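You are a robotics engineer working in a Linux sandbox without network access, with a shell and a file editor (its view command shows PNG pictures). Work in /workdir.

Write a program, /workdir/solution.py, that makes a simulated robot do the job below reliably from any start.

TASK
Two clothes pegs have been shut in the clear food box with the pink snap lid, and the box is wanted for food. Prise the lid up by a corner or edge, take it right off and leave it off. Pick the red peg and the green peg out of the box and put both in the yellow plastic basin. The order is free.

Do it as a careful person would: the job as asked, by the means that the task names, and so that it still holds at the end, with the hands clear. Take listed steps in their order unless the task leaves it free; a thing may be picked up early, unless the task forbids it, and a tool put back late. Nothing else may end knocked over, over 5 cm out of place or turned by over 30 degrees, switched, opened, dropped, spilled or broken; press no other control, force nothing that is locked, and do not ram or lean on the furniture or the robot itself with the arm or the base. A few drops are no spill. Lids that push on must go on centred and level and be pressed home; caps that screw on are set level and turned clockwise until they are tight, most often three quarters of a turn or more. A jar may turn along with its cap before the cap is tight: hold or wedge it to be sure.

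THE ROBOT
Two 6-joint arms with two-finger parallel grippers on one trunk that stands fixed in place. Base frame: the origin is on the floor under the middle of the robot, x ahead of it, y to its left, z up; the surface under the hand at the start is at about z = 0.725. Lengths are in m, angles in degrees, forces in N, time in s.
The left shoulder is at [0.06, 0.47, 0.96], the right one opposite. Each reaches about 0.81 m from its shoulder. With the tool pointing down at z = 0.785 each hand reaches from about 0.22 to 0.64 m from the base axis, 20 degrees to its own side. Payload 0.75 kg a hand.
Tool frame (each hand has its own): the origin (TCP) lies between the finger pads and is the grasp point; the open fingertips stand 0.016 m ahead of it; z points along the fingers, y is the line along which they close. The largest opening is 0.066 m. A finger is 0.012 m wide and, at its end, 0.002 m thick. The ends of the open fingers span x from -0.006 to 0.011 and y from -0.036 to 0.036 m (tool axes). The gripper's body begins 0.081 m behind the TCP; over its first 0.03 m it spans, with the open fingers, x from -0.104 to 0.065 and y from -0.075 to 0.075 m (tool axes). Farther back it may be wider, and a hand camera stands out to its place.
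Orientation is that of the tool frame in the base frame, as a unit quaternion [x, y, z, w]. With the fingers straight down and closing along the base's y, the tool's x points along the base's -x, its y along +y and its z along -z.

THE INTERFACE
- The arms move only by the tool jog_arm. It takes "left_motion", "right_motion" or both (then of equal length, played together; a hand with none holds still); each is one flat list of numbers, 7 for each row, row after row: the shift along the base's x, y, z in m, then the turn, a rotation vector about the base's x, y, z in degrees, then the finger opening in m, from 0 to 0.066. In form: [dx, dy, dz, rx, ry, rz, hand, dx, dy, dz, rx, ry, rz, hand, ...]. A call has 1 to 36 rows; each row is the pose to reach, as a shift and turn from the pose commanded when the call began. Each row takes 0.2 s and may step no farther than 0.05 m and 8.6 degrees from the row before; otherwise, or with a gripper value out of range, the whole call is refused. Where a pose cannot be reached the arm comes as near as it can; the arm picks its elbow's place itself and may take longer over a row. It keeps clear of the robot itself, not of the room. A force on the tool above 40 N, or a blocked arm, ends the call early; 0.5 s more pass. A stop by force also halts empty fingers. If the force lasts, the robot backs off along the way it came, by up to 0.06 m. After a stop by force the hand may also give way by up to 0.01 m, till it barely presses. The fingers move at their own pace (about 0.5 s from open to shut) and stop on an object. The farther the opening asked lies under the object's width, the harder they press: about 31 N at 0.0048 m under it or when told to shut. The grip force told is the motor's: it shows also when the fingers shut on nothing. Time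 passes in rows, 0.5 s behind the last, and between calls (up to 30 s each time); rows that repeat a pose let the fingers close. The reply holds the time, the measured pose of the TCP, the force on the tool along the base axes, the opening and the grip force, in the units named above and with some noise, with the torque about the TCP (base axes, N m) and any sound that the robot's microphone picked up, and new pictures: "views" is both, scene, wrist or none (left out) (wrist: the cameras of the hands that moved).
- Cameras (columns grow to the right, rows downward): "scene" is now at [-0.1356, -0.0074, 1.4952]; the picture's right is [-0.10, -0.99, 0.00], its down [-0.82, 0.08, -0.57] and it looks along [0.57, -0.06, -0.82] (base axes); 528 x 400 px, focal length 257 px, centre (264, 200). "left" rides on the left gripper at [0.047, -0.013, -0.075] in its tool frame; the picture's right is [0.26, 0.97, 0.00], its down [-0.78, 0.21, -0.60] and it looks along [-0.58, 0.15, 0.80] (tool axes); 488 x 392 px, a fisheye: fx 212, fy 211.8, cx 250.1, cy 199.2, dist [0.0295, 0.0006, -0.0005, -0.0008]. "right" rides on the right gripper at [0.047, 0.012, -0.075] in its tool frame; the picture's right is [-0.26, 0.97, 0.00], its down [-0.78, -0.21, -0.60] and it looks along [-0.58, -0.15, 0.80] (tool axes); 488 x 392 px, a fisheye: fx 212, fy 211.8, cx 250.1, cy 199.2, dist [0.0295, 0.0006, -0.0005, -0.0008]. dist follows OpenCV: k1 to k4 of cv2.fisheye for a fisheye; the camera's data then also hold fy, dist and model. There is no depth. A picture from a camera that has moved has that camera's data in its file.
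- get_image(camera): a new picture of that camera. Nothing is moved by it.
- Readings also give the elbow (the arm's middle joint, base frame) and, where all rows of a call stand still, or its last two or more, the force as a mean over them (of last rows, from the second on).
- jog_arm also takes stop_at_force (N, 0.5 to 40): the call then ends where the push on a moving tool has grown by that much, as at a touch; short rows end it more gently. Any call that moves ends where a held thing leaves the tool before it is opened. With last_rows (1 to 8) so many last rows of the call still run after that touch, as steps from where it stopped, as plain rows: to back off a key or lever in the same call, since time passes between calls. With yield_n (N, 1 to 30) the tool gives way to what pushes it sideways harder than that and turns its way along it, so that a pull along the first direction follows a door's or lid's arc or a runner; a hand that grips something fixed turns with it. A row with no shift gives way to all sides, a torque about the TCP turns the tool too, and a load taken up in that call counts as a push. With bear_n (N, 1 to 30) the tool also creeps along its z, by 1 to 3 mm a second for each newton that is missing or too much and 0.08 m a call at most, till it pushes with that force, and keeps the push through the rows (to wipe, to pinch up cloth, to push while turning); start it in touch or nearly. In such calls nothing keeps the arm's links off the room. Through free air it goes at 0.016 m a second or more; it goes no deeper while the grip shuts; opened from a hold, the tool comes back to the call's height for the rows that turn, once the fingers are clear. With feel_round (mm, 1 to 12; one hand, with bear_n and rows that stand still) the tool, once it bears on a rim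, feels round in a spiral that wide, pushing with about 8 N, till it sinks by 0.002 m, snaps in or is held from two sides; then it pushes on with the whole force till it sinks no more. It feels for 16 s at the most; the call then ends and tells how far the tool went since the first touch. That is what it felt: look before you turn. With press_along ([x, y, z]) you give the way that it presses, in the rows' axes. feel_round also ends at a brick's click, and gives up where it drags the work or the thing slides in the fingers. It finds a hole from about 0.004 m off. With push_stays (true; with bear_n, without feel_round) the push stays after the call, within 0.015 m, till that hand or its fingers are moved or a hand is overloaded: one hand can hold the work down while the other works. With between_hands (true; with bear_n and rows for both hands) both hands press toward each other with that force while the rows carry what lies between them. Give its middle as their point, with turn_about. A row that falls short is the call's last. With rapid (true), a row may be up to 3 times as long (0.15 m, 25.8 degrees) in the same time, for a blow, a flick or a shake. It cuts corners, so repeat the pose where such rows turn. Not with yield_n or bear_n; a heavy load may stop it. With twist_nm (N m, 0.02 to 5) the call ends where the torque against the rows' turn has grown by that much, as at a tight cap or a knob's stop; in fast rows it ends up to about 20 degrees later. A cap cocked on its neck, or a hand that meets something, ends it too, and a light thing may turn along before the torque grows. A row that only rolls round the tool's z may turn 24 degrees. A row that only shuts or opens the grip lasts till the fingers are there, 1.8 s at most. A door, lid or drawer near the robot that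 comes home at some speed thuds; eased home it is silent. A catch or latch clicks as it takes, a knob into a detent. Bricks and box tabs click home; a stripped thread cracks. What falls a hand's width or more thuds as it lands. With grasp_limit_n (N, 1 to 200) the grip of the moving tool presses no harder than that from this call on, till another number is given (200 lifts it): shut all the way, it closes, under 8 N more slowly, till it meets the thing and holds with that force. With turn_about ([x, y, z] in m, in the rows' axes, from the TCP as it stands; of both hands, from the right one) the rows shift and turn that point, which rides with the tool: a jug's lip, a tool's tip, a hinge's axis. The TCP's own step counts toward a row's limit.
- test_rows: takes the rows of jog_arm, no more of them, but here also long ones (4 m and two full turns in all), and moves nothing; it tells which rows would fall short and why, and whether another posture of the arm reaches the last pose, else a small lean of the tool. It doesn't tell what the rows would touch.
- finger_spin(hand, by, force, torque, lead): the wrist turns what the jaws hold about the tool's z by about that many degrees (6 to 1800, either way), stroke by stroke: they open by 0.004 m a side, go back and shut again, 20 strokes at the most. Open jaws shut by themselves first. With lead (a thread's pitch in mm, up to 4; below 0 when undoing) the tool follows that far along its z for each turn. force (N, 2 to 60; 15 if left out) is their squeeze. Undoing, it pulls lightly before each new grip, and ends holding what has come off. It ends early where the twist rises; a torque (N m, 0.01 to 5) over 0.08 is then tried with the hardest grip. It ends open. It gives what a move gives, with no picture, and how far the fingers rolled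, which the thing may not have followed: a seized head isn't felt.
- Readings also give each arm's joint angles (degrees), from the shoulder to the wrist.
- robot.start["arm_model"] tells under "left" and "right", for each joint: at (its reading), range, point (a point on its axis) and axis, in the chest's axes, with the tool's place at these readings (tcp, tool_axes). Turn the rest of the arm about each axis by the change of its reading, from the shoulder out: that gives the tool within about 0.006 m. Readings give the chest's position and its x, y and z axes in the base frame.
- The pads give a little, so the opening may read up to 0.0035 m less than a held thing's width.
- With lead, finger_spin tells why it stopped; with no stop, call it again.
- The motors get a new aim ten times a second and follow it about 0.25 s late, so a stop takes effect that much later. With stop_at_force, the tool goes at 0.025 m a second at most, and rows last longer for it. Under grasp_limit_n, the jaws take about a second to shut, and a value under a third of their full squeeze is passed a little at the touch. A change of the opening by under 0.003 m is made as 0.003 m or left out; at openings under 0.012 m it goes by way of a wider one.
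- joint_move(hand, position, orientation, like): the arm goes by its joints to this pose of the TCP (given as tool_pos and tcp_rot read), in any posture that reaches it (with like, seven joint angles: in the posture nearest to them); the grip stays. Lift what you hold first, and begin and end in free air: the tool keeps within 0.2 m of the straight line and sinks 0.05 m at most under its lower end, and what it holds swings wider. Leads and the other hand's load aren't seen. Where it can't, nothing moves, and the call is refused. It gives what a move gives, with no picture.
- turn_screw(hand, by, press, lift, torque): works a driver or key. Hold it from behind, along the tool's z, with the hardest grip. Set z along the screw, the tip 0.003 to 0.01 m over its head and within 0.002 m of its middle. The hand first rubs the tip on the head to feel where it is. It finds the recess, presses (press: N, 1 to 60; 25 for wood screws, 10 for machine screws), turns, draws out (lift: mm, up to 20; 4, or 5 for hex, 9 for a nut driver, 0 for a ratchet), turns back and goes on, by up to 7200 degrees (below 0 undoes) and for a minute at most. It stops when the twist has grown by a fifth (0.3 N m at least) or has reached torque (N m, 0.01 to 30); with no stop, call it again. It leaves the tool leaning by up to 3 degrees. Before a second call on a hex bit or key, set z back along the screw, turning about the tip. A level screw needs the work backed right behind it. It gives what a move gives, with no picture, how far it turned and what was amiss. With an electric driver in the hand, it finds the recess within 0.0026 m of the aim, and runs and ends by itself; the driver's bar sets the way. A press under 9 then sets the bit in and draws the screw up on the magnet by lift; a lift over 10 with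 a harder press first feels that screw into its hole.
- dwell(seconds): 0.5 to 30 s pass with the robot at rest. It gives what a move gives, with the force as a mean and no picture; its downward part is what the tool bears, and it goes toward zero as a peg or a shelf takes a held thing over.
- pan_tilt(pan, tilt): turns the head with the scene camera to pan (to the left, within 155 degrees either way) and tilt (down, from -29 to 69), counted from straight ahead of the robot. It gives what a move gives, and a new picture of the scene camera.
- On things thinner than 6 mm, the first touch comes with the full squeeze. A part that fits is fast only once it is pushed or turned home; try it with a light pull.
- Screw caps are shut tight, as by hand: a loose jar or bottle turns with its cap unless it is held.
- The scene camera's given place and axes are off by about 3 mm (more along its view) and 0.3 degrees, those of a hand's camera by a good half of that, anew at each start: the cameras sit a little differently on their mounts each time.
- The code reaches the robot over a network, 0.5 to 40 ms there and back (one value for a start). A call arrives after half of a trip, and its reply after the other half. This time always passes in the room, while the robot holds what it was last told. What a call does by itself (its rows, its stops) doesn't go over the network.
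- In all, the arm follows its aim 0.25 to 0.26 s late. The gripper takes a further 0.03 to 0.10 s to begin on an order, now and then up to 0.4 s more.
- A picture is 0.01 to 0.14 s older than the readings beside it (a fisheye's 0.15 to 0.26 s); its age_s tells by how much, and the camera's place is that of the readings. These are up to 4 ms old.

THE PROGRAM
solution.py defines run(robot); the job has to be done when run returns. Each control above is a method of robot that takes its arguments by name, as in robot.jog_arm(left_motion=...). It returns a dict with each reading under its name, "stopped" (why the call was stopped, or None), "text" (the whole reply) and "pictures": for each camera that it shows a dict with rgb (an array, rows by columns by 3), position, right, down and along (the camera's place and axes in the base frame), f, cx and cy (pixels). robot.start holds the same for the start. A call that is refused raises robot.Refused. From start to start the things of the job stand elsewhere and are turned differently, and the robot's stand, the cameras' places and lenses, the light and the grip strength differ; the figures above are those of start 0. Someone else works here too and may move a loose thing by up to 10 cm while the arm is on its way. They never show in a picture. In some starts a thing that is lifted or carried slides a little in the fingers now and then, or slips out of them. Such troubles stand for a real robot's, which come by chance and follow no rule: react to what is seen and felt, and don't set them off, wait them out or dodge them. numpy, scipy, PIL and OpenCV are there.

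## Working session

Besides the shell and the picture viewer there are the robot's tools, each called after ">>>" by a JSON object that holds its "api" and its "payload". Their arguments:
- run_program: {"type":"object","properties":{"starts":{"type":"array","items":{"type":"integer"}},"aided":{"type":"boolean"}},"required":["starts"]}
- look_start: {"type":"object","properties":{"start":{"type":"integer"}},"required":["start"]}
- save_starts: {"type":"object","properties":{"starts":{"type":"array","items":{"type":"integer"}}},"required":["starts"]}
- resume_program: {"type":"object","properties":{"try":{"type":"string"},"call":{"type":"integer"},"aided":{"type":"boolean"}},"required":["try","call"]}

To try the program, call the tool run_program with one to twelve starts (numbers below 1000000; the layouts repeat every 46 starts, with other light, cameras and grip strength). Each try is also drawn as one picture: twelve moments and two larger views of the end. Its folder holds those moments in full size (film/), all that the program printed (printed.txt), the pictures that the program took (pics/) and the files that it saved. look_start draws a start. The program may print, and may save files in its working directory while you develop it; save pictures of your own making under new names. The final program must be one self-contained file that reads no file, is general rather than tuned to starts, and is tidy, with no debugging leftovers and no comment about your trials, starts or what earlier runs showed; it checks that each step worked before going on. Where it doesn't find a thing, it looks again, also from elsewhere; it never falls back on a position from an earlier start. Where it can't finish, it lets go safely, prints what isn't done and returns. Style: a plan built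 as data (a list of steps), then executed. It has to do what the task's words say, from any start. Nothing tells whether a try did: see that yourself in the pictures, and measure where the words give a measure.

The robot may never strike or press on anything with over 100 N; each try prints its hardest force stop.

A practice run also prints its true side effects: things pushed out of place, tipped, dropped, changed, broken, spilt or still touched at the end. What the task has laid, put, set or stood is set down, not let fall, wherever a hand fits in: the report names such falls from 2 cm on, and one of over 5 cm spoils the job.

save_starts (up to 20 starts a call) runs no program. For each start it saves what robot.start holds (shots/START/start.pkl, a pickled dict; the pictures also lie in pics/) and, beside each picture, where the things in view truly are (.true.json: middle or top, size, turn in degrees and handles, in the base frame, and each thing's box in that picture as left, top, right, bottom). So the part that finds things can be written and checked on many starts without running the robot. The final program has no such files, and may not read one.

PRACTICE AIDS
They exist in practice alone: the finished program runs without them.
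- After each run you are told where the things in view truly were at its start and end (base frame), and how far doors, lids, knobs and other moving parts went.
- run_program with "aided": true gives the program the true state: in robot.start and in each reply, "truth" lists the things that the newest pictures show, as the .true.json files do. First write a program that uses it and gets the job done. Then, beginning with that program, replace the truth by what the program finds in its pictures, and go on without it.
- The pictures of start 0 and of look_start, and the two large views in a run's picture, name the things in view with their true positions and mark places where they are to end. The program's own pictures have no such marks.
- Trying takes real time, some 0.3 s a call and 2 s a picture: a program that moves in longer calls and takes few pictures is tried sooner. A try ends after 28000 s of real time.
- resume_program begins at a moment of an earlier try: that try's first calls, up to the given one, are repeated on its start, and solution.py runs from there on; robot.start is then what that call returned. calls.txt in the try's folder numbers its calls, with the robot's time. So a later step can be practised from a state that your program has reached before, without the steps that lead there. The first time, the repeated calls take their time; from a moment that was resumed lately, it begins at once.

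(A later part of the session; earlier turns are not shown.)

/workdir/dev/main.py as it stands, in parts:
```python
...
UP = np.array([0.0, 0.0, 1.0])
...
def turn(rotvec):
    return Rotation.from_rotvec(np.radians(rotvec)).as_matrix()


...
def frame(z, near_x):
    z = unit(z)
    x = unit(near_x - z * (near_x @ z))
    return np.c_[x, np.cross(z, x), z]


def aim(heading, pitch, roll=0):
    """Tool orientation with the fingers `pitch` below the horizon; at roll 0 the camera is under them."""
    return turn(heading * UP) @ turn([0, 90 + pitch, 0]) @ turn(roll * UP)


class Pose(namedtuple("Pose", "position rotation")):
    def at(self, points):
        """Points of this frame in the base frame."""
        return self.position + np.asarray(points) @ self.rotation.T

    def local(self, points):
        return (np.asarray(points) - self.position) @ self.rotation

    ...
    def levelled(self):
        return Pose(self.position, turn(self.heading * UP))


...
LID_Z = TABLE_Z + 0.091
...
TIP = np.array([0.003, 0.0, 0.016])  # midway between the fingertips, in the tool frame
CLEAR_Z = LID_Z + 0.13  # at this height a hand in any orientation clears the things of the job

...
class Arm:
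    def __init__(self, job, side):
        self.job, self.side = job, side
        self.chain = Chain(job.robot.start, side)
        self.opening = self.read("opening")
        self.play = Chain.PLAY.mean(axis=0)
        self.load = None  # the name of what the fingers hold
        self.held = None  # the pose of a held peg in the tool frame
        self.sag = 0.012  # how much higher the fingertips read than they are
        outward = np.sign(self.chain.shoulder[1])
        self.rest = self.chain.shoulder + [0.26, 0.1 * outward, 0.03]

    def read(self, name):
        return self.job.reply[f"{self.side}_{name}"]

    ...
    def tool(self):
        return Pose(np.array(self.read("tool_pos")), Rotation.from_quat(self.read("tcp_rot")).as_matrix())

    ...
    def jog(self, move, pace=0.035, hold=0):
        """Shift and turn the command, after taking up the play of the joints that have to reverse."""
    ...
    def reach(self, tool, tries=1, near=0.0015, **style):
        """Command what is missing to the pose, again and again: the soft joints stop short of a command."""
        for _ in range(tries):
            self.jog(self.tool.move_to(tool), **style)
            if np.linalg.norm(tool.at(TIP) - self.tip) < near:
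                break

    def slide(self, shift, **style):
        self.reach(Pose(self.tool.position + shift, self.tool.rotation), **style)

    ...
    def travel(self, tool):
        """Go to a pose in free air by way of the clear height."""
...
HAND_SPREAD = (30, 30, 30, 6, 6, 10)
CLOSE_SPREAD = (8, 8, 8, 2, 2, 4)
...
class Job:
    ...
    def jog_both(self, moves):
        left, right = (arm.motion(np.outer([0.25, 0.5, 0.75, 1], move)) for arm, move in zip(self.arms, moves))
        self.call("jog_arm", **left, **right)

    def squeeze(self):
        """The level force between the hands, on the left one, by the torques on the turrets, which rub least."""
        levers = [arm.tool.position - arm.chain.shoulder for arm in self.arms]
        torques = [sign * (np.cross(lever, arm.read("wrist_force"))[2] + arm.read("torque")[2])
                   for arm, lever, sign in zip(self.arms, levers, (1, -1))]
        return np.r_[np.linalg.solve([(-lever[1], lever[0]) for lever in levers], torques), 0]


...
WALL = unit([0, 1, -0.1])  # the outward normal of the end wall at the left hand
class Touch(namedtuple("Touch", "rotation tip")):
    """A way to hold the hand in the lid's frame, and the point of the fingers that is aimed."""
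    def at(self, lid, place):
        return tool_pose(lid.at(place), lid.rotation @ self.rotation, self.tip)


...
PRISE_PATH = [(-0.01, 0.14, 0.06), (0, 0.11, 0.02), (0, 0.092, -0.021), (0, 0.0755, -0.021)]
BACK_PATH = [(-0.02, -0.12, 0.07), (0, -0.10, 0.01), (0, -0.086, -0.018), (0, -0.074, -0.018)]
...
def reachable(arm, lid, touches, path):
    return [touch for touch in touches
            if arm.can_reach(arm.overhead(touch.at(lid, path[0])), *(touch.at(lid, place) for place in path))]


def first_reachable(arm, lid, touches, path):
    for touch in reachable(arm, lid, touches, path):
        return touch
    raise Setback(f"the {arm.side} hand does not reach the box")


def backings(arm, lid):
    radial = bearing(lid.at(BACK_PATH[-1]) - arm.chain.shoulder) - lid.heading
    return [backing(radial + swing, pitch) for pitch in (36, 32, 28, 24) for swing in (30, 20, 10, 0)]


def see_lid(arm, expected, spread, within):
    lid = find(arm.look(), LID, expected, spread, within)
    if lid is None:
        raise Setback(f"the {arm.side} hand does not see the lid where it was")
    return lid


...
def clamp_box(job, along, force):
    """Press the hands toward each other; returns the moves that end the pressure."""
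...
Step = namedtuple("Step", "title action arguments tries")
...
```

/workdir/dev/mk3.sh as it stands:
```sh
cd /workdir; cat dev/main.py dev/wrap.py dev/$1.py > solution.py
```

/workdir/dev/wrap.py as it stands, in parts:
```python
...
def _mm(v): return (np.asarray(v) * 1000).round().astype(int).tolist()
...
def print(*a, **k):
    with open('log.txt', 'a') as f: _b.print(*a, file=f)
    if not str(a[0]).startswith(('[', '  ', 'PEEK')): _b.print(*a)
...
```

```bash
cd /workdir && awk '/did not pop/{exit} {print}' runs/043_start0/log.txt | tail -24 | grep -v PIC | cut -c1-120; echo =====; grep -E "CLAMP|PIC.*scene|did not|limit" runs/043_start36/log.txt | sed -e 's/| basin.*| lid/| lid/' -e 's/| peg.*//' | cut -c1-130; grep CLAMP runs/043_start[015]/log.txt | cut -c6-100 | head -12
```

```text
[23.9] prise_lid<<module> l [26, -29, -28] -> [461, 136, 841] F [-8, 6, 7] 0.0072 q   
[24.8] look<see_lid l [0, 0, 0] -> [462, 136, 841] F [-7, 6, 8] 0.0072 q   
   FIND #5 lid ([462, 22, 823], [-1.2, -1.8, -0.1], 'moved', [1, -1, -2]) 0.0
[26.4] prise_lid<<module> l [2, -22, -44] -> [464, 115, 799] F [-7, 6, 9] 0.0072 q   
[27.3] prise_lid<<module> l [-2, 5, -5] -> [465, 116, 797] F [2, -2, 6] 0.0072 q   
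[28.5] prise_lid<<module> l [1, -20, 2] -> [465, 102, 796] F [-8, 11, 8] 0.0072 q   
[29.4] prise_lid<<module> l [3, -4, 17] -> [465, 102, 794] F [-2, 6, -9] 0.0072 q   
[30.3] prise_lid<<module> l [-1, -1, 4] -> [465, 101, 795] F [-1, 4, -11] 0.0072 q   
[31.2] relax<clamp_box r [1, 1, 9] -> [445, -34, 822] F [1, -6, 0] 0.066 q   
[32.7] jog_both<clamp_box l [-4, -8, 5] -> [465, 99, 796] F [-4, 10, -8] 0.0072 q   
[32.7] jog_both<clamp_box r [-5, 8, 5] -> [447, -34, 822] F [-3, -12, 1] 0.066 q   
[34.0] jog_both<clamp_box l [-4, -8, 5] -> [466, 98, 797] F [-6, 18, -8] 0.0072 q   
[34.0] jog_both<clamp_box r [-5, 8, 5] -> [447, -35, 822] F [-10, -22, 2] 0.066 q   
[35.3] jog_both<clamp_box l [-2, -6, 3] -> [467, 99, 797] F [-4, 24, -10] 0.0072 q   
[35.3] jog_both<clamp_box r [-3, 5, 3] -> [449, -35, 823] F [-9, -29, 1] 0.066 q   
  CLAMP [ 0. 19.  0.] [[-4.0, 24.0, -10.0], [-9.0, -29.0, 1.0]]
[36.9] grip<prise_lid l [0, 0, 0] -> [468, 98, 799] F [-5, 22, -6] 0.0223 q   
[38.2] grip<prise_lid l [0, 0, 0] -> [468, 98, 799] F [-5, 22, -10] 0.0324 q   
[39.5] grip<prise_lid l [0, 0, 0] -> [468, 98, 799] F [-2, 24, -10] 0.0442 q   
[40.9] jog_both<prise_lid l [10, 23, -13] -> [468, 98, 801] F [1, 2, -7] 0.0444 q   
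[40.9] jog_both<prise_lid r [13, -21, -14] -> [453, -36, 825] F [6, 0, 1] 0.066 q   
[42.5] slide<prise_lid l [0, 33, -1] -> [465, 125, 800] F [8, -6, -13] 0.0444 q   
[44.0] prise_lid<<module> r [-9, -40, 38] -> [437, -70, 851] F [13, 10, -9] 0.066 q   
=====
  PIC #1 scene box [400, 336, 789] 90 0 | lid [400, 336, 816] 90 0 
  PIC #3 scene box [398, 268, 789] 90 0 | lid [398, 268, 816] 90 0
  CLAMP [ 0. 18.  0.] [[1.0, 18.0, -7.0], [-6.0, -29.0, 4.0]]
prise the lid up: the lid did not pop
  PIC #8 scene box [393, 272, 789] 93 0 
  CLAMP [0. 1. 0.] [[2.0, 0.0, -6.0], [-2.0, -3.0, -7.0]]
prise the lid up: the lid did not pop
  PIC #13 scene box [304, 291, 789] 74 0 
  CLAMP [8. 8. 0.] [[6.0, 9.0, 0.0], [-15.0, -30.0, 4.0]]
prise the lid up: the lid did not pop
  PIC #18 scene box [306, 293, 789] 73 0 
[203.5] jog_both<clamp_box l [-5, -5, -1] -> [345, 373, 790] F [0, 1, -1] 0.0088 q   stopped in row 4 (right hand): the force on t
[203.5] jog_both<clamp_box r [0, 3, 9] -> [294, 242, 817] F [-8, -17, 2] 0.066 q   stopped in row 4 (right hand): the force on the
prise the lid up: stopped in row 4 (right hand): the force on the tool passed its limit at 40 N (the readings are from after the s
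  PIC #23 scene box [308, 294, 789] 71 0 
[245.5] jog_both<clamp_box l [-4, -4, -1] -> [351, 375, 795] F [-1, 2, 0] 0.0088 q   stopped in row 3 (right hand): the force on t
[245.5] jog_both<clamp_box r [0, 2, 7] -> [294, 246, 824] F [4, 8, 1] 0.066 q   stopped in row 3 (right hand): the force on the to
prise the lid up: stopped in row 3 (right hand): the force on the tool passed its limit at 40 N (the readings are from after the s
  PIC #28 scene box [308, 298, 789] 70 0 
[285.1] jog_both<clamp_box l [-5, -5, -1] -> [351, 376, 794] F [-1, 1, 1] 0.0088 q   stopped in row 4 (right hand): the force on t
[285.1] jog_both<clamp_box r [1, 2, 9] -> [290, 248, 818] F [-5, -13, 1] 0.066 q   stopped in row 4 (right hand): the force on the
prise the lid up: stopped in row 4 (right hand): the force on the tool passed its limit at 40 N (the readings are from after the s
  PIC #33 scene box [307, 299, 789] 68 0 
[326.4] jog_both<clamp_box l [-5, -5, -1] -> [354, 373, 790] F [0, 1, 1] 0.0088 q   stopped in row 4 (right hand): the force on th
[326.4] jog_both<clamp_box r [3, 2, 9] -> [283, 250, 816] F [7, 14, -1] 0.066 q   stopped in row 4 (right hand): the force on the 
prise the lid up: stopped in row 4 (right hand): the force on the tool passed its limit at 40 N (the readings are from after the s
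043_start0/log.txt:  CLAMP [ 0. 19.  0.] [[-4.0, 24.0, -10.0], [-9.0, -29.0, 1.0]]
043_start0/log.txt:  CLAMP [-2. 23.  0.] [[-10.0, 31.0, 7.0], [-5.0, -29.0, -0.0]]
043_start0/log.txt:  CLAMP [-7. 22.  0.] [[-13.0, 27.0, -6.0], [1.0, -28.0, 1.0]]
043_start0/log.txt:  CLAMP [-4. 24.  0.] [[-6.0, 26.0, 1.0], [-1.0, -29.0, 2.0]]
043_start0/log.txt:  CLAMP [-8. 16.  0.] [[-23.0, 29.0, 6.0], [-4.0, -27.0, 1.0]]
043_start0/log.txt:  CLAMP [-5. 21.  0.] [[-11.0, 25.0, -10.0], [-4.0, -31.0, 2.0]]
043_start0/log.txt:  CLAMP [-2. 22.  0.] [[-8.0, 26.0, 4.0], [-6.0, -30.0, -0.0]]
043_start1/log.txt:  CLAMP [ 0. 19.  0.] [[2.0, 18.0, -7.0], [-7.0, -28.0, -0.0]]
043_start1/log.txt:  CLAMP [-2. 20.  0.] [[-10.0, 25.0, -9.0], [-7.0, -33.0, 1.0]]
043_start1/log.txt:  CLAMP [-2. 23.  0.] [[-6.0, 28.0, -0.0], [-1.0, -27.0, -0.0]]
043_start5/log.txt:  CLAMP [ 1. 20.  0.] [[-10.0, 24.0, 8.0], [-9.0, -28.0, 5.0]]
043_start5/log.txt:  CLAMP [-1. 23.  0.] [[-3.0, 23.0, -9.0], [-0.0, -24.0, 2.0]]
```

```bash
cd /workdir && ls runs/043_start36/film | head -20; grep -B14 -m1 "^\[.*limit" runs/043_start36/log.txt | grep -v FIND | sed -e 's/| basin.*| lid/| lid/' -e 's/| peg.*//' | cut -c1-120
```

```text
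00_0s.png
01_19s.png
02_37s.png
03_60s.png
04_81s.png
05_104s.png
06_131s.png
07_162s.png
08_199s.png
09_244s.png
10_290s.png
11_337s.png
[191.3] prise_lid<<module> r [0, 12, -2] -> [296, 242, 818] F [-12, -26, 5] 0.066 q   
[192.2] look<see_lid l [0, 0, 0] -> [335, 425, 878] F [-3, 0, 6] 0.0088 q   
  PIC #21 left box [307, 295, 789] 72 0 | lid [307, 295, 816] 72 0 
[194.1] prise_lid<<module> l [19, -21, -40] -> [352, 404, 840] F [-7, -2, 8] 0.0088 q   
[195.1] prise_lid<<module> l [2, 0, -2] -> [355, 404, 838] F [-7, -2, 7] 0.0088 q   
[196.0] look<see_lid l [0, 0, 0] -> [355, 404, 838] F [-7, -2, 8] 0.0088 q   
  PIC #22 left box [307, 295, 789] 72 0 
[197.8] prise_lid<<module> l [-11, -20, -47] -> [348, 388, 792] F [4, 3, 5] 0.0088 q   
[199.1] prise_lid<<module> l [0, -15, 7] -> [346, 374, 792] F [7, 7, -14] 0.0088 q   
[200.0] prise_lid<<module> l [-2, -3, 0] -> [346, 374, 792] F [4, 9, -14] 0.0088 q   
[201.0] prise_lid<<module> l [-6, -4, -6] -> [344, 373, 790] F [5, 11, 4] 0.0088 q   
[201.9] relax<clamp_box r [3, 1, 8] -> [294, 242, 816] F [-4, -12, 4] 0.066 q   
[203.5] jog_both<clamp_box l [-5, -5, -1] -> [345, 373, 790] F [0, 1, -1] 0.0088 q   stopped in row 4 (right hand): the 
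```

```bash
cd /workdir && python3 - <<'EOF'
s=open('dev/main.py').read()
s=s.replace('self.opening = self.read("opening")\n','self.opening = WIDEST\n').replace('CLEAR_Z = LID_Z + 0.13','WIDEST = 0.066\nCLEAR_Z = LID_Z + 0.13')
open('dev/main.py','w').write(s)
EOF
cat > dev/h0.py <<'EOF'

def tl(job):
    T = job.robot.get_image(camera='scene')['truth']
    return ''.join(f"{_mm(t['centre'])}{t['yaw']:.0f}/{t['tilt']}" for t in T if t['name'] == 'lid').replace(', ', ',') or '?'
def prising(slant, pitch, lead, flip=1):
    R = frame(aim(-90 + slant, pitch)[:, 2], flip * WALL)
    for roll in np.arange(0, 40, 0.5):
        for sg in (1, -1):
            Q = R @ turn(sg * roll * UP)
            if Q[:, 1] @ WALL * np.sign(Q[2, 1]) >= lead - 0.003 and (roll or lead <= 0): return Touch(Q, np.array([-0.001 if flip > 0 else 0.0086, 0, 0.016]))
def set_back(job):
    right = job.right
    back = first_reachable(right, job.lid, backings(right, job.lid), BACK_PATH)
    right.travel(back.at(job.lid, BACK_PATH[0]))
    far_view = see_lid(right, job.lid, HAND_SPREAD, 0.05)
    right.reach(back.at(far_view, BACK_PATH[1]), tries=2, near=0.005)
    far_view = see_lid(right, far_view, CLOSE_SPREAD, 0.02)
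    for place in BACK_PATH[2:]:
        right.reach(back.at(far_view, place), tries=2, near=0.003, pace=0.012)
def approach(job, prise, z):
    left = job.left
    left.travel(prise.at(job.lid, PRISE_PATH[0]))
    lid = see_lid(left, job.lid, HAND_SPREAD, 0.06)
    left.reach(prise.at(lid, PRISE_PATH[1]), tries=3, near=0.002, pace=0.012)
    lid = see_lid(left, lid, HAND_SPREAD, 0.02)
    for y in (0.092, 0.0755):
        left.reach(prise.at(lid, (0, y, z)), tries=2, near=0.002, pace=0.012)
    return lid
PLAN = [Step("find", survey, (), 1), Step("prise", lambda job: prise_lid(job), (), 1)]
EOF
cat > dev/h1.py <<'EOF'

def prise_lid(job):
    left, right = job.arms
    set_back(job)
    for v in [(-34, 15, 0.1), (-34, 24, 0.1), (42, 24, 0.1), (34, 15, 0.1), (-20, 12, 0.1), (-34, 24, 0.0), (-34, 15, 0.2), (-45, 15, 0.1), (26, 18, 0.04, -1)]:
        prise = prising(*v)
        if not reachable(left, job.lid, [prise], PRISE_PATH): print(v, 'unreachable'); continue
        left.opening = 0.014
        try:
            lid = approach(job, prise, -0.017)
            loc = lambda: str((lid.local(left.tool.at(prise.tip)) * 1000).round().astype(int).tolist()).replace(', ', ',')
            out = [loc(), tl(job)]
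            undo = clamp_box(job, lid.levelled().rotation[:, 1], 16)
            out += ['H%.0f' % job.squeeze()[1], loc(), tl(job)]
            left.jog(np.r_[0, 0, -0.0015, 0, 0, 0])
            for k in range(3):
                left.slide([0, 0, -0.004]); out += ['%.0f(%.0f)' % (lid.local(left.tool.at(prise.tip))[2] * 1000, left.read('wrist_force')[2])]
            print(v, *out, tl(job), job.lid_state)
            job.jog_both(undo)
        except Setback as e: print(v, str(e)[:50])
        left.slide([0, 0.03, 0.008], tries=2, near=0.005)
EOF
cat > dev/mk4.sh <<'EOF'
cd /workdir; cat dev/main.py dev/wrap.py dev/h0.py dev/$1.py > solution.py
EOF
sh dev/mk4.sh h1
```

```text
(no output)
```

>>> {"api": "run_program", "payload": {"starts": [1,9], "aided": true}}

```text
start 1: the program ran to its end; ended at 184 s after 182 calls; force stops 0; side effects: none; picture: runs/044_start1/film.png
truly, at the start (base frame, m): food box middle [0.408, 0.1, 0.789], turned 90.0 degrees; plastic basin middle [0.443, -0.183, 0.751], turned 169.0 degrees; lid middle [0.408, 0.1, 0.816], turned 90.0 degrees; round chopping board middle [0.428, 0.1, 0.742], turned 90.0 degrees; clothes peg middle [0.609, 0.294, 0.73], turned 90.0 degrees; clothes peg jaw middle [0.609, 0.305, 0.73], turned to -0.0 degrees (shut 0.0, open 26.0)
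truly, at the end (base frame, m): food box middle [0.427, 0.1, 0.789], turned 84.0 degrees; plastic basin middle [0.443, -0.183, 0.751], turned 169.0 degrees; lid middle [0.427, 0.1, 0.816], turned 84.0 degrees; round chopping board middle [0.428, 0.1, 0.742], turned 90.0 degrees; clothes peg middle [0.609, 0.294, 0.73], turned 90.0 degrees; clothes peg jaw middle [0.609, 0.305, 0.73], turned to -0.0 degrees (shut 0.0, open 26.0)
truly, parts that move: clothes peg jaw turns from 0 (shut) to 26 (open) degrees: -0 at the start, -0 to -0 on the way, -0 at the end; clothes peg jaw turns from 0 (shut) to 26 (open) degrees: -0 at the start, -0 to -0 on the way, -0 at the end; clothes peg jaw turns from 0 (shut) to 26 (open) degrees: -0 at the start, -0 to -0 on the way, -0 at the end; clothes peg jaw turns from 0 (shut) to 26 (open) degrees: -0 at the start, -0 to -0 on the way, -0 at the end; clothes peg jaw turns from 0 (shut) to 26 (open) degrees: -0 at the start, -0 to -0 on the way, -0 at the end; clothes peg jaw turns from 0 (shut) to 26 (open) degrees: -0 at the start, -0 to -0 on the way, -0 at the end; clothes peg jaw turns from 0 (shut) to 26 (open) degrees: -0 at the start, -0 to -0 on the way, -0 at the end; clothes peg jaw turns from 0 (shut) to 26 (open) degrees: -0 at the start, -0 to -0 on the way, -0 at the end
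(-34, 15, 0.1) [-1,76,-18] [411,98,816]90/0 H19 [0,75,-19] [413,97,817]91/0 -19(12) -20(15) -22(15) [414,98,817]90/1 shut
(-34, 24, 0.1) [0,78,-19] [415,96,816]88/0 H18 [2,76,-18] [416,94,821]87/4 -24(5) -30(6) -35(6) [414,97,817]89/1 shut
(42, 24, 0.1) unreachable
(34, 15, 0.1) the left hand does not see the lid where it was
(-20, 12, 0.1) [-1,76,-18] [415,98,816]89/0 H18 [0,72,-18] [414,104,817]88/0 -18(9) -18(14) -19(15) [417,104,817]86/1 shut
(-34, 24, 0.0) [1,76,-16] [418,100,816]87/0 H16 [2,75,-16] [419,100,817]87/1 -17(11) -20(12) -24(11) [419,102,818]87/1 shut
(-34, 15, 0.2) [1,76,-18] [420,99,816]86/0 H15 [2,74,-18] [420,100,817]85/1 -19(14) -20(14) -23(10) [423,100,817]83/1 shut
(-45, 15, 0.1) the left hand does not see the lid where it was
(26, 18, 0.04, -1) [0,75,-17] [423,99,816]83/0 H14 [3,73,-16] [425,98,817]82/0 -23(8) -28(8) -32(9) [425,101,817]82/1 shut
Done: the lid is off and both pegs are in the basin.

start 9: the program ran to its end; ended at 210 s after 211 calls; force stops 1, the hardest at 40 N; side effects: food box/cap is still touched; picture: runs/044_start9/film.png
truly, at the start (base frame, m): food box middle [0.45, 0.095, 0.789], turned 90.0 degrees; plastic basin middle [0.573, -0.227, 0.751], turned 160.0 degrees; lid middle [0.45, 0.095, 0.816], turned 90.0 degrees; round chopping board middle [0.47, 0.095, 0.742], turned 90.0 degrees
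truly, at the end (base frame, m): food box middle [0.465, 0.109, 0.79], turned 89.0 degrees; plastic basin middle [0.573, -0.227, 0.751], turned 160.0 degrees; clothes peg middle [0.466, 0.154, 0.77], turned 97.0 degrees; clothes peg jaw middle [0.464, 0.165, 0.77], turned to -0.0 degrees (shut 0.0, open 26.0); lid middle [0.465, 0.109, 0.818], turned 89.0 degrees; round chopping board middle [0.47, 0.095, 0.742], turned 90.0 degrees; clothes peg middle [0.651, 0.289, 0.73], turned 90.0 degrees; clothes peg jaw middle [0.651, 0.3, 0.73], turned to -0.0 degrees (shut 0.0, open 26.0)
truly, parts that move: clothes peg jaw turns from 0 (shut) to 26 (open) degrees: -0 at the start, -0 to -0 on the way, -0 at the end; clothes peg jaw turns from 0 (shut) to 26 (open) degrees: -0 at the start, -0 to -0 on the way, -0 at the end; clothes peg jaw turns from 0 (shut) to 26 (open) degrees: -0 at the start, -0 to -0 on the way, -0 at the end; clothes peg jaw turns from 0 (shut) to 26 (open) degrees: -0 at the start, -0 to -0 on the way, -0 at the end; clothes peg jaw turns from 0 (shut) to 26 (open) degrees: -0 at the start, -0 to -0 on the way, -0 at the end; clothes peg jaw turns from 0 (shut) to 26 (open) degrees: -0 at the start, -0 to -0 on the way, -0 at the end; clothes peg jaw turns from 0 (shut) to 26 (open) degrees: -0 at the start, -0 to -0 on the way, -0 at the end; clothes peg jaw turns from 0 (shut) to 26 (open) degrees: -0 at the start, -0 to -0 on the way, -0 at the end
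(-34, 15, 0.1) [0,76,-18] [450,99,816]90/0 H16 [-2,69,-18] [448,106,818]89/2 -18(12) -19(13) -20(18) [450,106,819]88/3 shut
(-34, 24, 0.1) [0,75,-18] [449,106,816]88/0 H20 [-3,72,-21] [451,107,820]89/3 -25(4) -30(6) -33(5) [453,117,852]95/16 shut
(42, 24, 0.1) [1,75,-17] [457,104,816]97/0 H14 [4,73,-14] [463,101,817]93/1 -18(10) -21(10) -25(10) [464,103,817]92/1 shut
(34, 15, 0.1) the left hand does not see the lid where it was
(-20, 12, 0.1) [1,75,-16] [463,102,816]92/0 H15 [-1,68,-16] [456,108,817]85/1 -16(11) -17(15) -17(17) [457,108,818]85/1 shut
(-34, 24, 0.0) [0,74,-18] [458,108,816]86/0 H16 [0,69,-16] [458,104,817]87/0 -18(8) -26(6) -33(6) [458,106,818]87/1 shut
(-34, 15, 0.2) [-1,75,-17] [459,106,816]88/0 H18 [-2,69,-17] [459,106,818]90/2 -18(12) -18(16) -18(18) [460,107,819]90/3 shut
(-34, 15, 0.2) stopped in row 1 (left hand): the force on the too
(-45, 15, 0.1) unreachable
(26, 18, 0.04, -1) [-1,75,-16] [460,107,817]89/1 H17 [1,70,-16] [462,109,819]89/2 -16(13) -17(16) -17(18) [464,109,820]89/3 shut
Done: the lid is off and both pegs are in the basin.
```

```bash
cd /workdir && wc -l dev/main.py && sed -n 1,420p dev/main.py
```

```text
1116 dev/main.py
"""Prise the lid off the food box and put the two clothes pegs in the basin.

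The head camera tells roughly where things are.  Each contact is then aimed
with the camera of the hand that makes it, by fitting the outline of a model
of the thing, so that the errors of that arm's readings cancel out.
Lengths are in metres, angles in degrees, forces in newtons.
"""

from collections import namedtuple

import cv2
import numpy as np
from scipy.ndimage import distance_transform_edt, map_coordinates
from scipy.optimize import least_squares
from scipy.spatial.transform import Rotation


class Setback(Exception):
    """A step did not work out; it may be tried again."""


# ------------------------------------------------------------------ geometry

UP = np.array([0.0, 0.0, 1.0])
LEVEL = np.eye(3)
STILL = np.zeros(6)  # a move is a shift followed by a rotation vector


def unit(vector):
    return np.asarray(vector, float) / np.linalg.norm(vector)


def turn(rotvec):
    return Rotation.from_rotvec(np.radians(rotvec)).as_matrix()


def rotvec_of(rotation):
    return np.degrees(Rotation.from_matrix(rotation).as_rotvec())


def bearing(vector):
    return np.degrees(np.arctan2(vector[1], vector[0]))


def elevation(vector):
    return np.degrees(np.arctan2(vector[2], np.hypot(vector[0], vector[1])))


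def apart(a, b):
    """Distance on the table plane."""
    return np.hypot(a[0] - b[0], a[1] - b[1])


def frame(z, near_x):
    z = unit(z)
    x = unit(near_x - z * (near_x @ z))
    return np.c_[x, np.cross(z, x), z]


def aim(heading, pitch, roll=0):
    """Tool orientation with the fingers `pitch` below the horizon; at roll 0 the camera is under them."""
    return turn(heading * UP) @ turn([0, 90 + pitch, 0]) @ turn(roll * UP)


class Pose(namedtuple("Pose", "position rotation")):
    def at(self, points):
        """Points of this frame in the base frame."""
        return self.position + np.asarray(points) @ self.rotation.T

    def local(self, points):
        return (np.asarray(points) - self.position) @ self.rotation

    def carry(self, pose):
        """A pose of this frame in the base frame."""
        return Pose(self.at(pose.position), self.rotation @ pose.rotation)

    def inverse(self):
        return Pose(self.local(np.zeros(3)), self.rotation.T)

    def moved(self, move):
        return Pose(self.position + move[:3], turn(move[3:]) @ self.rotation)

    def move_to(self, other):
        return np.r_[other.position - self.position, rotvec_of(other.rotation @ self.rotation.T)]

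    @property
    def heading(self):
        return bearing(self.rotation[:, 0])

    def levelled(self):
        return Pose(self.position, turn(self.heading * UP))


# -------------------------------------------------------------------- things

TABLE_Z = 0.725
BOX_FLOOR_Z = TABLE_Z + 0.039
LID_Z = TABLE_Z + 0.091
BASIN_DEPTH = 0.047
BASIN_RIM_Z = TABLE_Z + 0.051
PEG_HEIGHT = 0.010


def ring(half_x, half_y, z, power=2):
    """A superellipse: a circle, or with a higher power a rounded rectangle."""
    angles = np.linspace(0, 2 * np.pi, 48, endpoint=False)
    c, s = np.cos(angles), np.sin(angles)
    radius = (np.abs(c) ** power + np.abs(s) ** power) ** (-1 / power)
    return np.c_[half_x * radius * c, half_y * radius * s, np.full(len(c), z)]


def prism(corners, height):
    return np.array([(x, y, z) for x, y in corners for z in (-height / 2, height / 2)])


# A shape is a union of convex bodies.  `tint` picks its pixels from log(R/G) and log(B/G),
# `contrast` weighs R, G and B so that it stands out, and `headings` are the ways its
# x axis may lie against the long axis of its silhouette.
Shape = namedtuple("Shape", "name bodies tint contrast headings")

LID = Shape(
    "lid",
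    [np.vstack([ring(0.0568, 0.0789, -0.0047, 5), ring(0.0573, 0.0794, 0.0034, 5),
                ring(0.0566, 0.0787, 0.0046, 5)])],
    lambda red, blue: (red > 0.1) & (red + blue > 0.25) & (blue > 0.17 * red),
    (1, -2, 1), (-90,))
BASIN = Shape(
    "basin",
    [np.vstack([ring(0.07, 0.07, -0.001), ring(0.07, 0.07, -0.004), ring(0.044, 0.044, -0.05)])],
    lambda red, blue: (blue < -0.55) & (red > 0) & (red < 0.08 - 0.28 * blue),
    (0.5, 0.5, -1), (0,))
PEG_BODIES = [  # the nose points along x
    prism([(0.031, 0.0043), (0.031, -0.0043), (-0.002, -0.0066), (-0.002, 0.0066)], PEG_HEIGHT),
    prism([(-0.031, 0.0112), (-0.031, 0.0078), (-0.002, 0), (0.002, 0), (0, 0.0065)], PEG_HEIGHT),
    prism([(-0.031, -0.0112), (-0.031, -0.0078), (-0.002, 0), (0.002, 0), (0, -0.0065)], PEG_HEIGHT)]
PEGS = {
    "red": Shape("red peg", PEG_BODIES,
                 lambda red, blue: (red > 0.42) & (blue < 0.15 * red) & (blue > -0.45 * red),
                 (1, -1.3, 0.3), (0, 180)),
    "green": Shape("green peg", PEG_BODIES,
                   lambda red, blue: (red < -0.2) & (blue < 0.4 * red),
                   (-1, 1, 0), (0, 180))}


# -------------------------------------------------------------------- vision

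# Corners of one finger in the tool frame, with its pad at y = 0.
FINGER = np.array([
    (0.0085, 0, 0.016), (-0.001, 0, 0.016), (0.0085, 0.002, 0.016), (0.022, 0, -0.04),
    (-0.015, 0, -0.06), (0.028, 0, -0.058), (0.022, 0.018, -0.035), (-0.015, 0.018, -0.035),
    (0.028, 0.03, -0.058), (0.028, 0.03, -0.045)])


def disc(radius):
    return cv2.getStructuringElement(cv2.MORPH_ELLIPSE, (2 * radius + 1, 2 * radius + 1))


def white_balance(rgb):
    """Channel gains that make the bright surfaces of a picture grey."""
    pixels = rgb.reshape(-1, 3).astype(float) + 1
    bright = pixels[pixels[:, 1] >= np.percentile(pixels[:, 1], 70)]
    return np.median(bright[:, 1:2] / bright, axis=0)


class Picture:
    def __init__(self, data, gains):
        self.origin = np.array(data["position"])
        self.axes = np.c_[data["right"], data["down"], data["along"]]
        self.focal = np.array([data["f"], data.get("fy", data["f"])])
        self.centre = np.array([data["cx"], data["cy"]]) - 0.5
        self.fisheye = [*data["dist"][::-1], 1] if data.get("model") == "fisheye" else None
        self.rgb = (data["rgb"] * gains).astype(np.float32)
        smooth = cv2.GaussianBlur(self.rgb, (0, 0), 0.8) + 5
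        self.red, self.blue = (np.log(smooth[..., k] / smooth[..., 1]) for k in (0, 2))
        self.brightness = smooth.max(axis=2)
        rows, columns = np.indices(self.red.shape)
        self.hidden = np.ones(self.red.shape, bool)
        self.hidden[4:-4, 4:-4] = False
        if self.fisheye:
            self.hidden |= np.hypot(columns - self.centre[0], rows - self.centre[1]) > 238

    def project(self, points):
        local = (np.atleast_2d(points) - self.origin) @ self.axes
        off_axis = np.hypot(local[:, 0], local[:, 1]) + 1e-12
        angle = np.arctan2(off_axis, local[:, 2])
        radius = angle * np.polyval(self.fisheye, angle ** 2) if self.fisheye else np.tan(angle)
        return self.centre + self.focal * local[:, :2] * (radius / off_axis)[:, None]

    def rays(self, pixels):
        flat = (np.atleast_2d(pixels) - self.centre) / self.focal
        radius = np.hypot(flat[:, 0], flat[:, 1]) + 1e-12
        angle = np.arctan(radius)
        for _ in range(8 if self.fisheye else 0):
            angle = radius / np.polyval(self.fisheye, angle ** 2)
        return np.c_[flat * (np.sin(angle) / radius)[:, None], np.cos(angle)] @ self.axes.T

    def on_level(self, pixels, z):
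        """Where the rays of these pixels come down to the height z."""
        rays = self.rays(pixels)
        return self.origin + rays * ((z - self.origin[2]) / np.minimum(rays[:, 2], -0.05))[:, None]

    def silhouette(self, bodies):
        mask = np.zeros(self.red.shape, np.uint8)
        for points in bodies:
            cv2.fillConvexPoly(mask, cv2.convexHull(self.project(points).round().astype(np.int32)), 1)
        return mask

    def hide(self, bodies):
        blend = np.linspace(0, 1, 6)[:, None, None, None]  # a fisheye bends the edges between corners
        dense = [(body[:, None] * blend + body[None] * (1 - blend)).reshape(-1, 3) for body in bodies]
        self.hidden |= cv2.dilate(self.silhouette(dense), disc(5)) > 0

    def blobs(self, shape, least=6):
        """Connected patches of the shape's colour, as masks, the largest first."""
        mask = (shape.tint(self.red, self.blue) & (self.brightness > 35)).astype(np.uint8)
        count, labels = cv2.connectedComponents(cv2.morphologyEx(mask, cv2.MORPH_CLOSE, disc(2)))
        sizes = np.bincount(labels[mask > 0], minlength=count)
        return [labels == k for k in np.argsort(-sizes)[:8] if k and sizes[k] >= least]

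    def outline(self, shape, blob):
        """Points on the free edge of a blob, to a fraction of a pixel."""
        contours = cv2.findContours(blob.astype(np.uint8), cv2.RETR_EXTERNAL, cv2.CHAIN_APPROX_NONE)[0]
        contour = max(contours, key=len)[:, 0]
        free = ~self.hidden[contour[:, 1], contour[:, 0]]
        if len(shape.bodies) == 1:  # dents in a convex thing's outline belong to what lies before it
            hull = cv2.convexHull(contour)
            free &= [cv2.pointPolygonTest(hull, point, True) < 2.5 for point in contour.astype(float).tolist()]
        tangent = np.roll(contour, -3, axis=0) - np.roll(contour, 3, axis=0)
        normal = tangent[:, ::-1] * [-1, 1] / (np.linalg.norm(tangent, axis=1, keepdims=True) + 1e-9)
        offsets = np.arange(-3.5, 3.6, 0.25)
        probes = contour[:, None] + normal[:, None] * offsets[None, :, None]
        profile = map_coordinates(self.rgb @ np.float32(shape.contrast), [probes[..., 1], probes[..., 0]],
                                  order=1, mode="nearest")
        inner, outer = profile[:, :10].mean(axis=1), profile[:, -5:].mean(axis=1)
        share = np.clip((profile - outer[:, None]) / np.maximum(inner - outer, 1)[:, None], 0, 1)
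        edge = contour + normal * (offsets[0] + 0.25 * (share.sum(axis=1) - 0.5))[:, None]
        return edge[free & (inner - outer > 15)]


def angle_outside(origin, rays, body):
    """How far each ray passes outside a convex body, in radians (negative inside)."""
    corners = body - origin
    corners /= np.linalg.norm(corners, axis=1, keepdims=True)
    view = frame(corners.mean(axis=0), np.array([0.3, 0.5, 0.8]))
    flat = corners @ view
    hull = corners[cv2.convexHull(np.float32(1000 * flat[:, :2] / flat[:, 2:]), returnPoints=False)[:, 0]]
    normals = np.cross(hull, np.roll(hull, -1, axis=0))
    normals /= np.linalg.norm(normals, axis=1, keepdims=True) + 1e-12
    return (rays @ (normals * -np.sign(normals @ view[:, 2])[:, None]).T).max(axis=1)


def fit_outline(picture, shape, edge, guess, spread):
    """The pose near `guess` (by `spread`: millimetres and degrees) whose outline follows `edge`."""
    rays = picture.rays(edge)

    def posed(change):
        return Pose(guess.position + change[:3] / 1000, turn(change[3:]) @ guess.rotation)

    def misfit(change, tolerance):
        pose = posed(change)
        gaps = np.min([angle_outside(picture.origin, rays, pose.at(body)) for body in shape.bodies], axis=0)
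        gaps = (gaps * picture.focal[0] + 0.3) / tolerance
        return np.r_[0.5 * tolerance * np.sign(gaps) * np.sqrt(np.log1p(gaps ** 2)), change / spread]

    change = np.zeros(6)
    for tolerance in (20, 4, 1):
        change = least_squares(misfit, change, args=(tolerance,), max_nfev=20, ftol=1e-4).x
    return posed(change)


def blob_poses(picture, shape, blob, z):
    """Level poses at the height z that lie along a blob."""
    points = picture.on_level(np.argwhere(blob)[:, ::-1], z)
    middle = points.mean(axis=0)
    long_axis = np.linalg.eigh(np.cov((points - middle)[:, :2].T))[1][:, 1]
    heading = bearing(long_axis) % 180
    return [Pose(middle, turn((heading + offset) * UP)) for offset in shape.headings]


def find(picture, shape, guess, spread, within):
    """The pose of the shape if the picture shows it within that distance of the guess, else None."""
    best, best_match = None, 0.6
    shown = ~picture.hidden
    expected = picture.silhouette([guess.at(body) for body in shape.bodies]) > 0
    blobs = picture.blobs(shape, least=max(6, (expected & shown).sum() // 12))
    for blob in blobs[:4]:
        edge = picture.outline(shape, blob)
        if len(edge) < 20:
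            continue
        guesses = [guess] if (blob & expected).any() else []
        guesses += [pose for pose in blob_poses(picture, shape, blob, guess.position[2])
                    if apart(pose.position, guess.position) < within]
        for start in guesses:
            pose = fit_outline(picture, shape, edge, start, np.array(spread, float))
            model = picture.silhouette([pose.at(body) for body in shape.bodies]) > 0
            seen = blob | (model & np.any(blobs, axis=0))
            match = (model & seen & shown).sum() / max(((model | seen) & shown).sum(), 1)
            if match > best_match and np.linalg.norm(pose.position - guess.position) < within:
                best, best_match = pose, match
            if best_match > 0.9:
                return best
    return best


class TableMap:
    """How far each place within the arms' reach is from anything that is not bare table."""

    CELL = 0.005

    def __init__(self, picture, beside):
        xs, ys = np.arange(0.15, 0.9, self.CELL), np.arange(-0.7, 1.0, self.CELL)
        self.corner = np.array([xs[0], ys[0]])
        self.points = np.stack(np.broadcast_arrays(xs[:, None], ys[None], TABLE_Z), axis=-1)
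        pixels = picture.project(self.points.reshape(-1, 3)).T[::-1]
        look = np.stack([map_coordinates(layer, pixels, order=1, cval=9).reshape(len(xs), len(ys))
                         for layer in (picture.red, picture.blue, np.log(picture.brightness))], axis=-1)
        distance = np.linalg.norm(self.points[..., :2] - beside[:2], axis=-1)
        around = (distance > 0.17) & (distance < 0.26) & (self.points[..., 0] > beside[0] - 0.1)
        odd = look - np.median(look[around], axis=0)
        bare = (np.abs(odd[..., :2]) < [0.07, 0.1]).all(axis=-1) & (odd[..., 2] > -0.3) & (odd[..., 2] < 0.5)
        labels = cv2.connectedComponents(cv2.morphologyEx(bare.astype(np.uint8), cv2.MORPH_OPEN, disc(1)))[1]
        table = bare & (np.bincount(labels[around], minlength=labels.max() + 1) > 30)[labels]
        self.room = distance_transform_edt(np.pad(table, 1))[1:-1, 1:-1] * self.CELL

    def room_at(self, points):
        cells = (np.atleast_2d(points)[:, :2] - self.corner) / self.CELL
        return map_coordinates(self.room, cells.T, order=1)


# ---------------------------------------------------------------------- arms

TIP = np.array([0.003, 0.0, 0.016])  # midway between the fingertips, in the tool frame
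WIDEST = 0.066
CLEAR_Z = LID_Z + 0.13  # at this height a hand in any orientation clears the things of the job


class Chain:
    """Joint model of one arm: turret, shoulder, elbow and a roll-pitch-roll wrist."""

    JOINTS = [0, 1, 3, 4, 5, 6]
    STIFFNESS = np.array([250, 180, 330, 400, 400, 400])  # N m per radian
    # By friction the first three joints trail their commands: so far turning back, so far turning on.
    PLAY = np.array([[-0.15, -2.25, -0.65], [0.15, -0.2, 0.05]])

    def __init__(self, start, side):
        model = start["arm_model"][side]
        chest = Pose(np.array(start["chest position"]), np.array(start["chest axes"]).T)
        self.zero, self.limits = (np.array(model[key])[self.JOINTS] for key in ("at", "range"))
        self.points = chest.at(np.array(model["point"])[self.JOINTS])
        self.axes = [unit(chest.rotation @ model["axis"][k]) for k in self.JOINTS]
        self.tool = Pose(chest.at(model["tcp"]), turn(rotvec_of(chest.rotation @ np.array(model["tool_axes"]).T)))
        self.shoulder, elbow, wrist = self.points[[1, 2, 4]]
        self.upper, self.fore = elbow - self.shoulder, wrist - elbow
        self.hand_length = np.linalg.norm(self.tool.position - wrist)

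    def displacement(self, angles):
        moved = Pose(np.zeros(3), LEVEL)
        for angle, zero, point, axis in zip(angles, self.zero, self.points, self.axes):
            spin = turn((angle - zero) * axis)
            moved = Pose(moved.at(point - spin @ point), moved.rotation @ spin)
        return moved

    def pose(self, angles):
        return self.displacement(angles).carry(self.tool)

    def arm_angles(self, tool):
        """Angles of the first three joints, which bring the wrist to its place."""
        span = tool.at([0, 0, -self.hand_length]) - self.shoulder
        length, upper, fore = (np.linalg.norm(v) for v in (span, self.upper, self.fore))
        lift, dip = (np.degrees(np.arccos(np.clip((a * a + length * length - b * b) / (2 * a * length), -1, 1)))
                     for a, b in ((upper, fore), (fore, upper)))
        return self.zero[:3] + [(bearing(span) - bearing(self.upper + self.fore)) * self.axes[0][2],
                                elevation(self.upper) - elevation(span) - lift,
                                lift + dip - elevation(self.upper) + elevation(self.fore)]

    def posture(self, tool):
        """Joint angles for a tool pose, or None if it lies near a limit or a singularity."""
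        length = np.linalg.norm(tool.at([0, 0, -self.hand_length]) - self.shoulder)
        if not 0.15 < length < np.linalg.norm(self.upper) + np.linalg.norm(self.fore) - 0.02:
            return None
        arm = self.arm_angles(tool)
        straight, carried = self.pose([*arm, 0, 0, 0]).rotation, self.displacement(arm).rotation
        forearm = frame(straight[:, 2], carried @ self.axes[2])
        wrist = forearm.T @ tool.rotation @ straight.T @ forearm
        angles = np.r_[arm, np.degrees([
            np.arctan2(wrist[0, 2], -wrist[1, 2]) * np.sign(carried @ self.axes[3] @ forearm[:, 2]),
            np.arccos(np.clip(wrist[2, 2], -1, 1)),
            np.arctan2(wrist[2, 0], wrist[2, 1]) * np.sign(self.axes[5] @ self.tool.rotation[:, 2])])]
        margin = np.minimum(angles - self.limits[:, 0], self.limits[:, 1] - angles)
        return angles if (margin > [5, 2, 5, 8, 5, 15]).all() and angles[4] > 15 else None

    def swung(self, tool, change):
        """Where a tool pose goes when the first three joints turn by so much."""
        angles = self.arm_angles(tool)
        return self.displacement(angles + change).carry(self.displacement(angles).inverse().carry(tool))

    def lead(self, angles, force):
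        """The move by which the command must lead the soft arm to push with its fingertips."""
        now = self.pose(angles)
        levers = np.array([self.pose(angles + nudge).at(TIP) - now.at(TIP) for nudge in 0.01 * np.eye(6)])
        return now.move_to(self.pose(angles + np.degrees(levers @ force / np.radians(0.01) / self.STIFFNESS)))


def tool_pose(point, rotation, tip=TIP):
    return Pose(np.asarray(point) - rotation @ tip, rotation)


def hover(tool, height):
    """A tool pose drawn back along the fingers."""
    return Pose(tool.at([0, 0, -height]), tool.rotation)


class Arm:
    def __init__(self, job, side):
        self.job, self.side = job, side
        self.chain = Chain(job.robot.start, side)
        self.opening = WIDEST
        self.play = Chain.PLAY.mean(axis=0)
        self.load = None  # the name of what the fingers hold
        self.held = None  # the pose of a held peg in the tool frame
```

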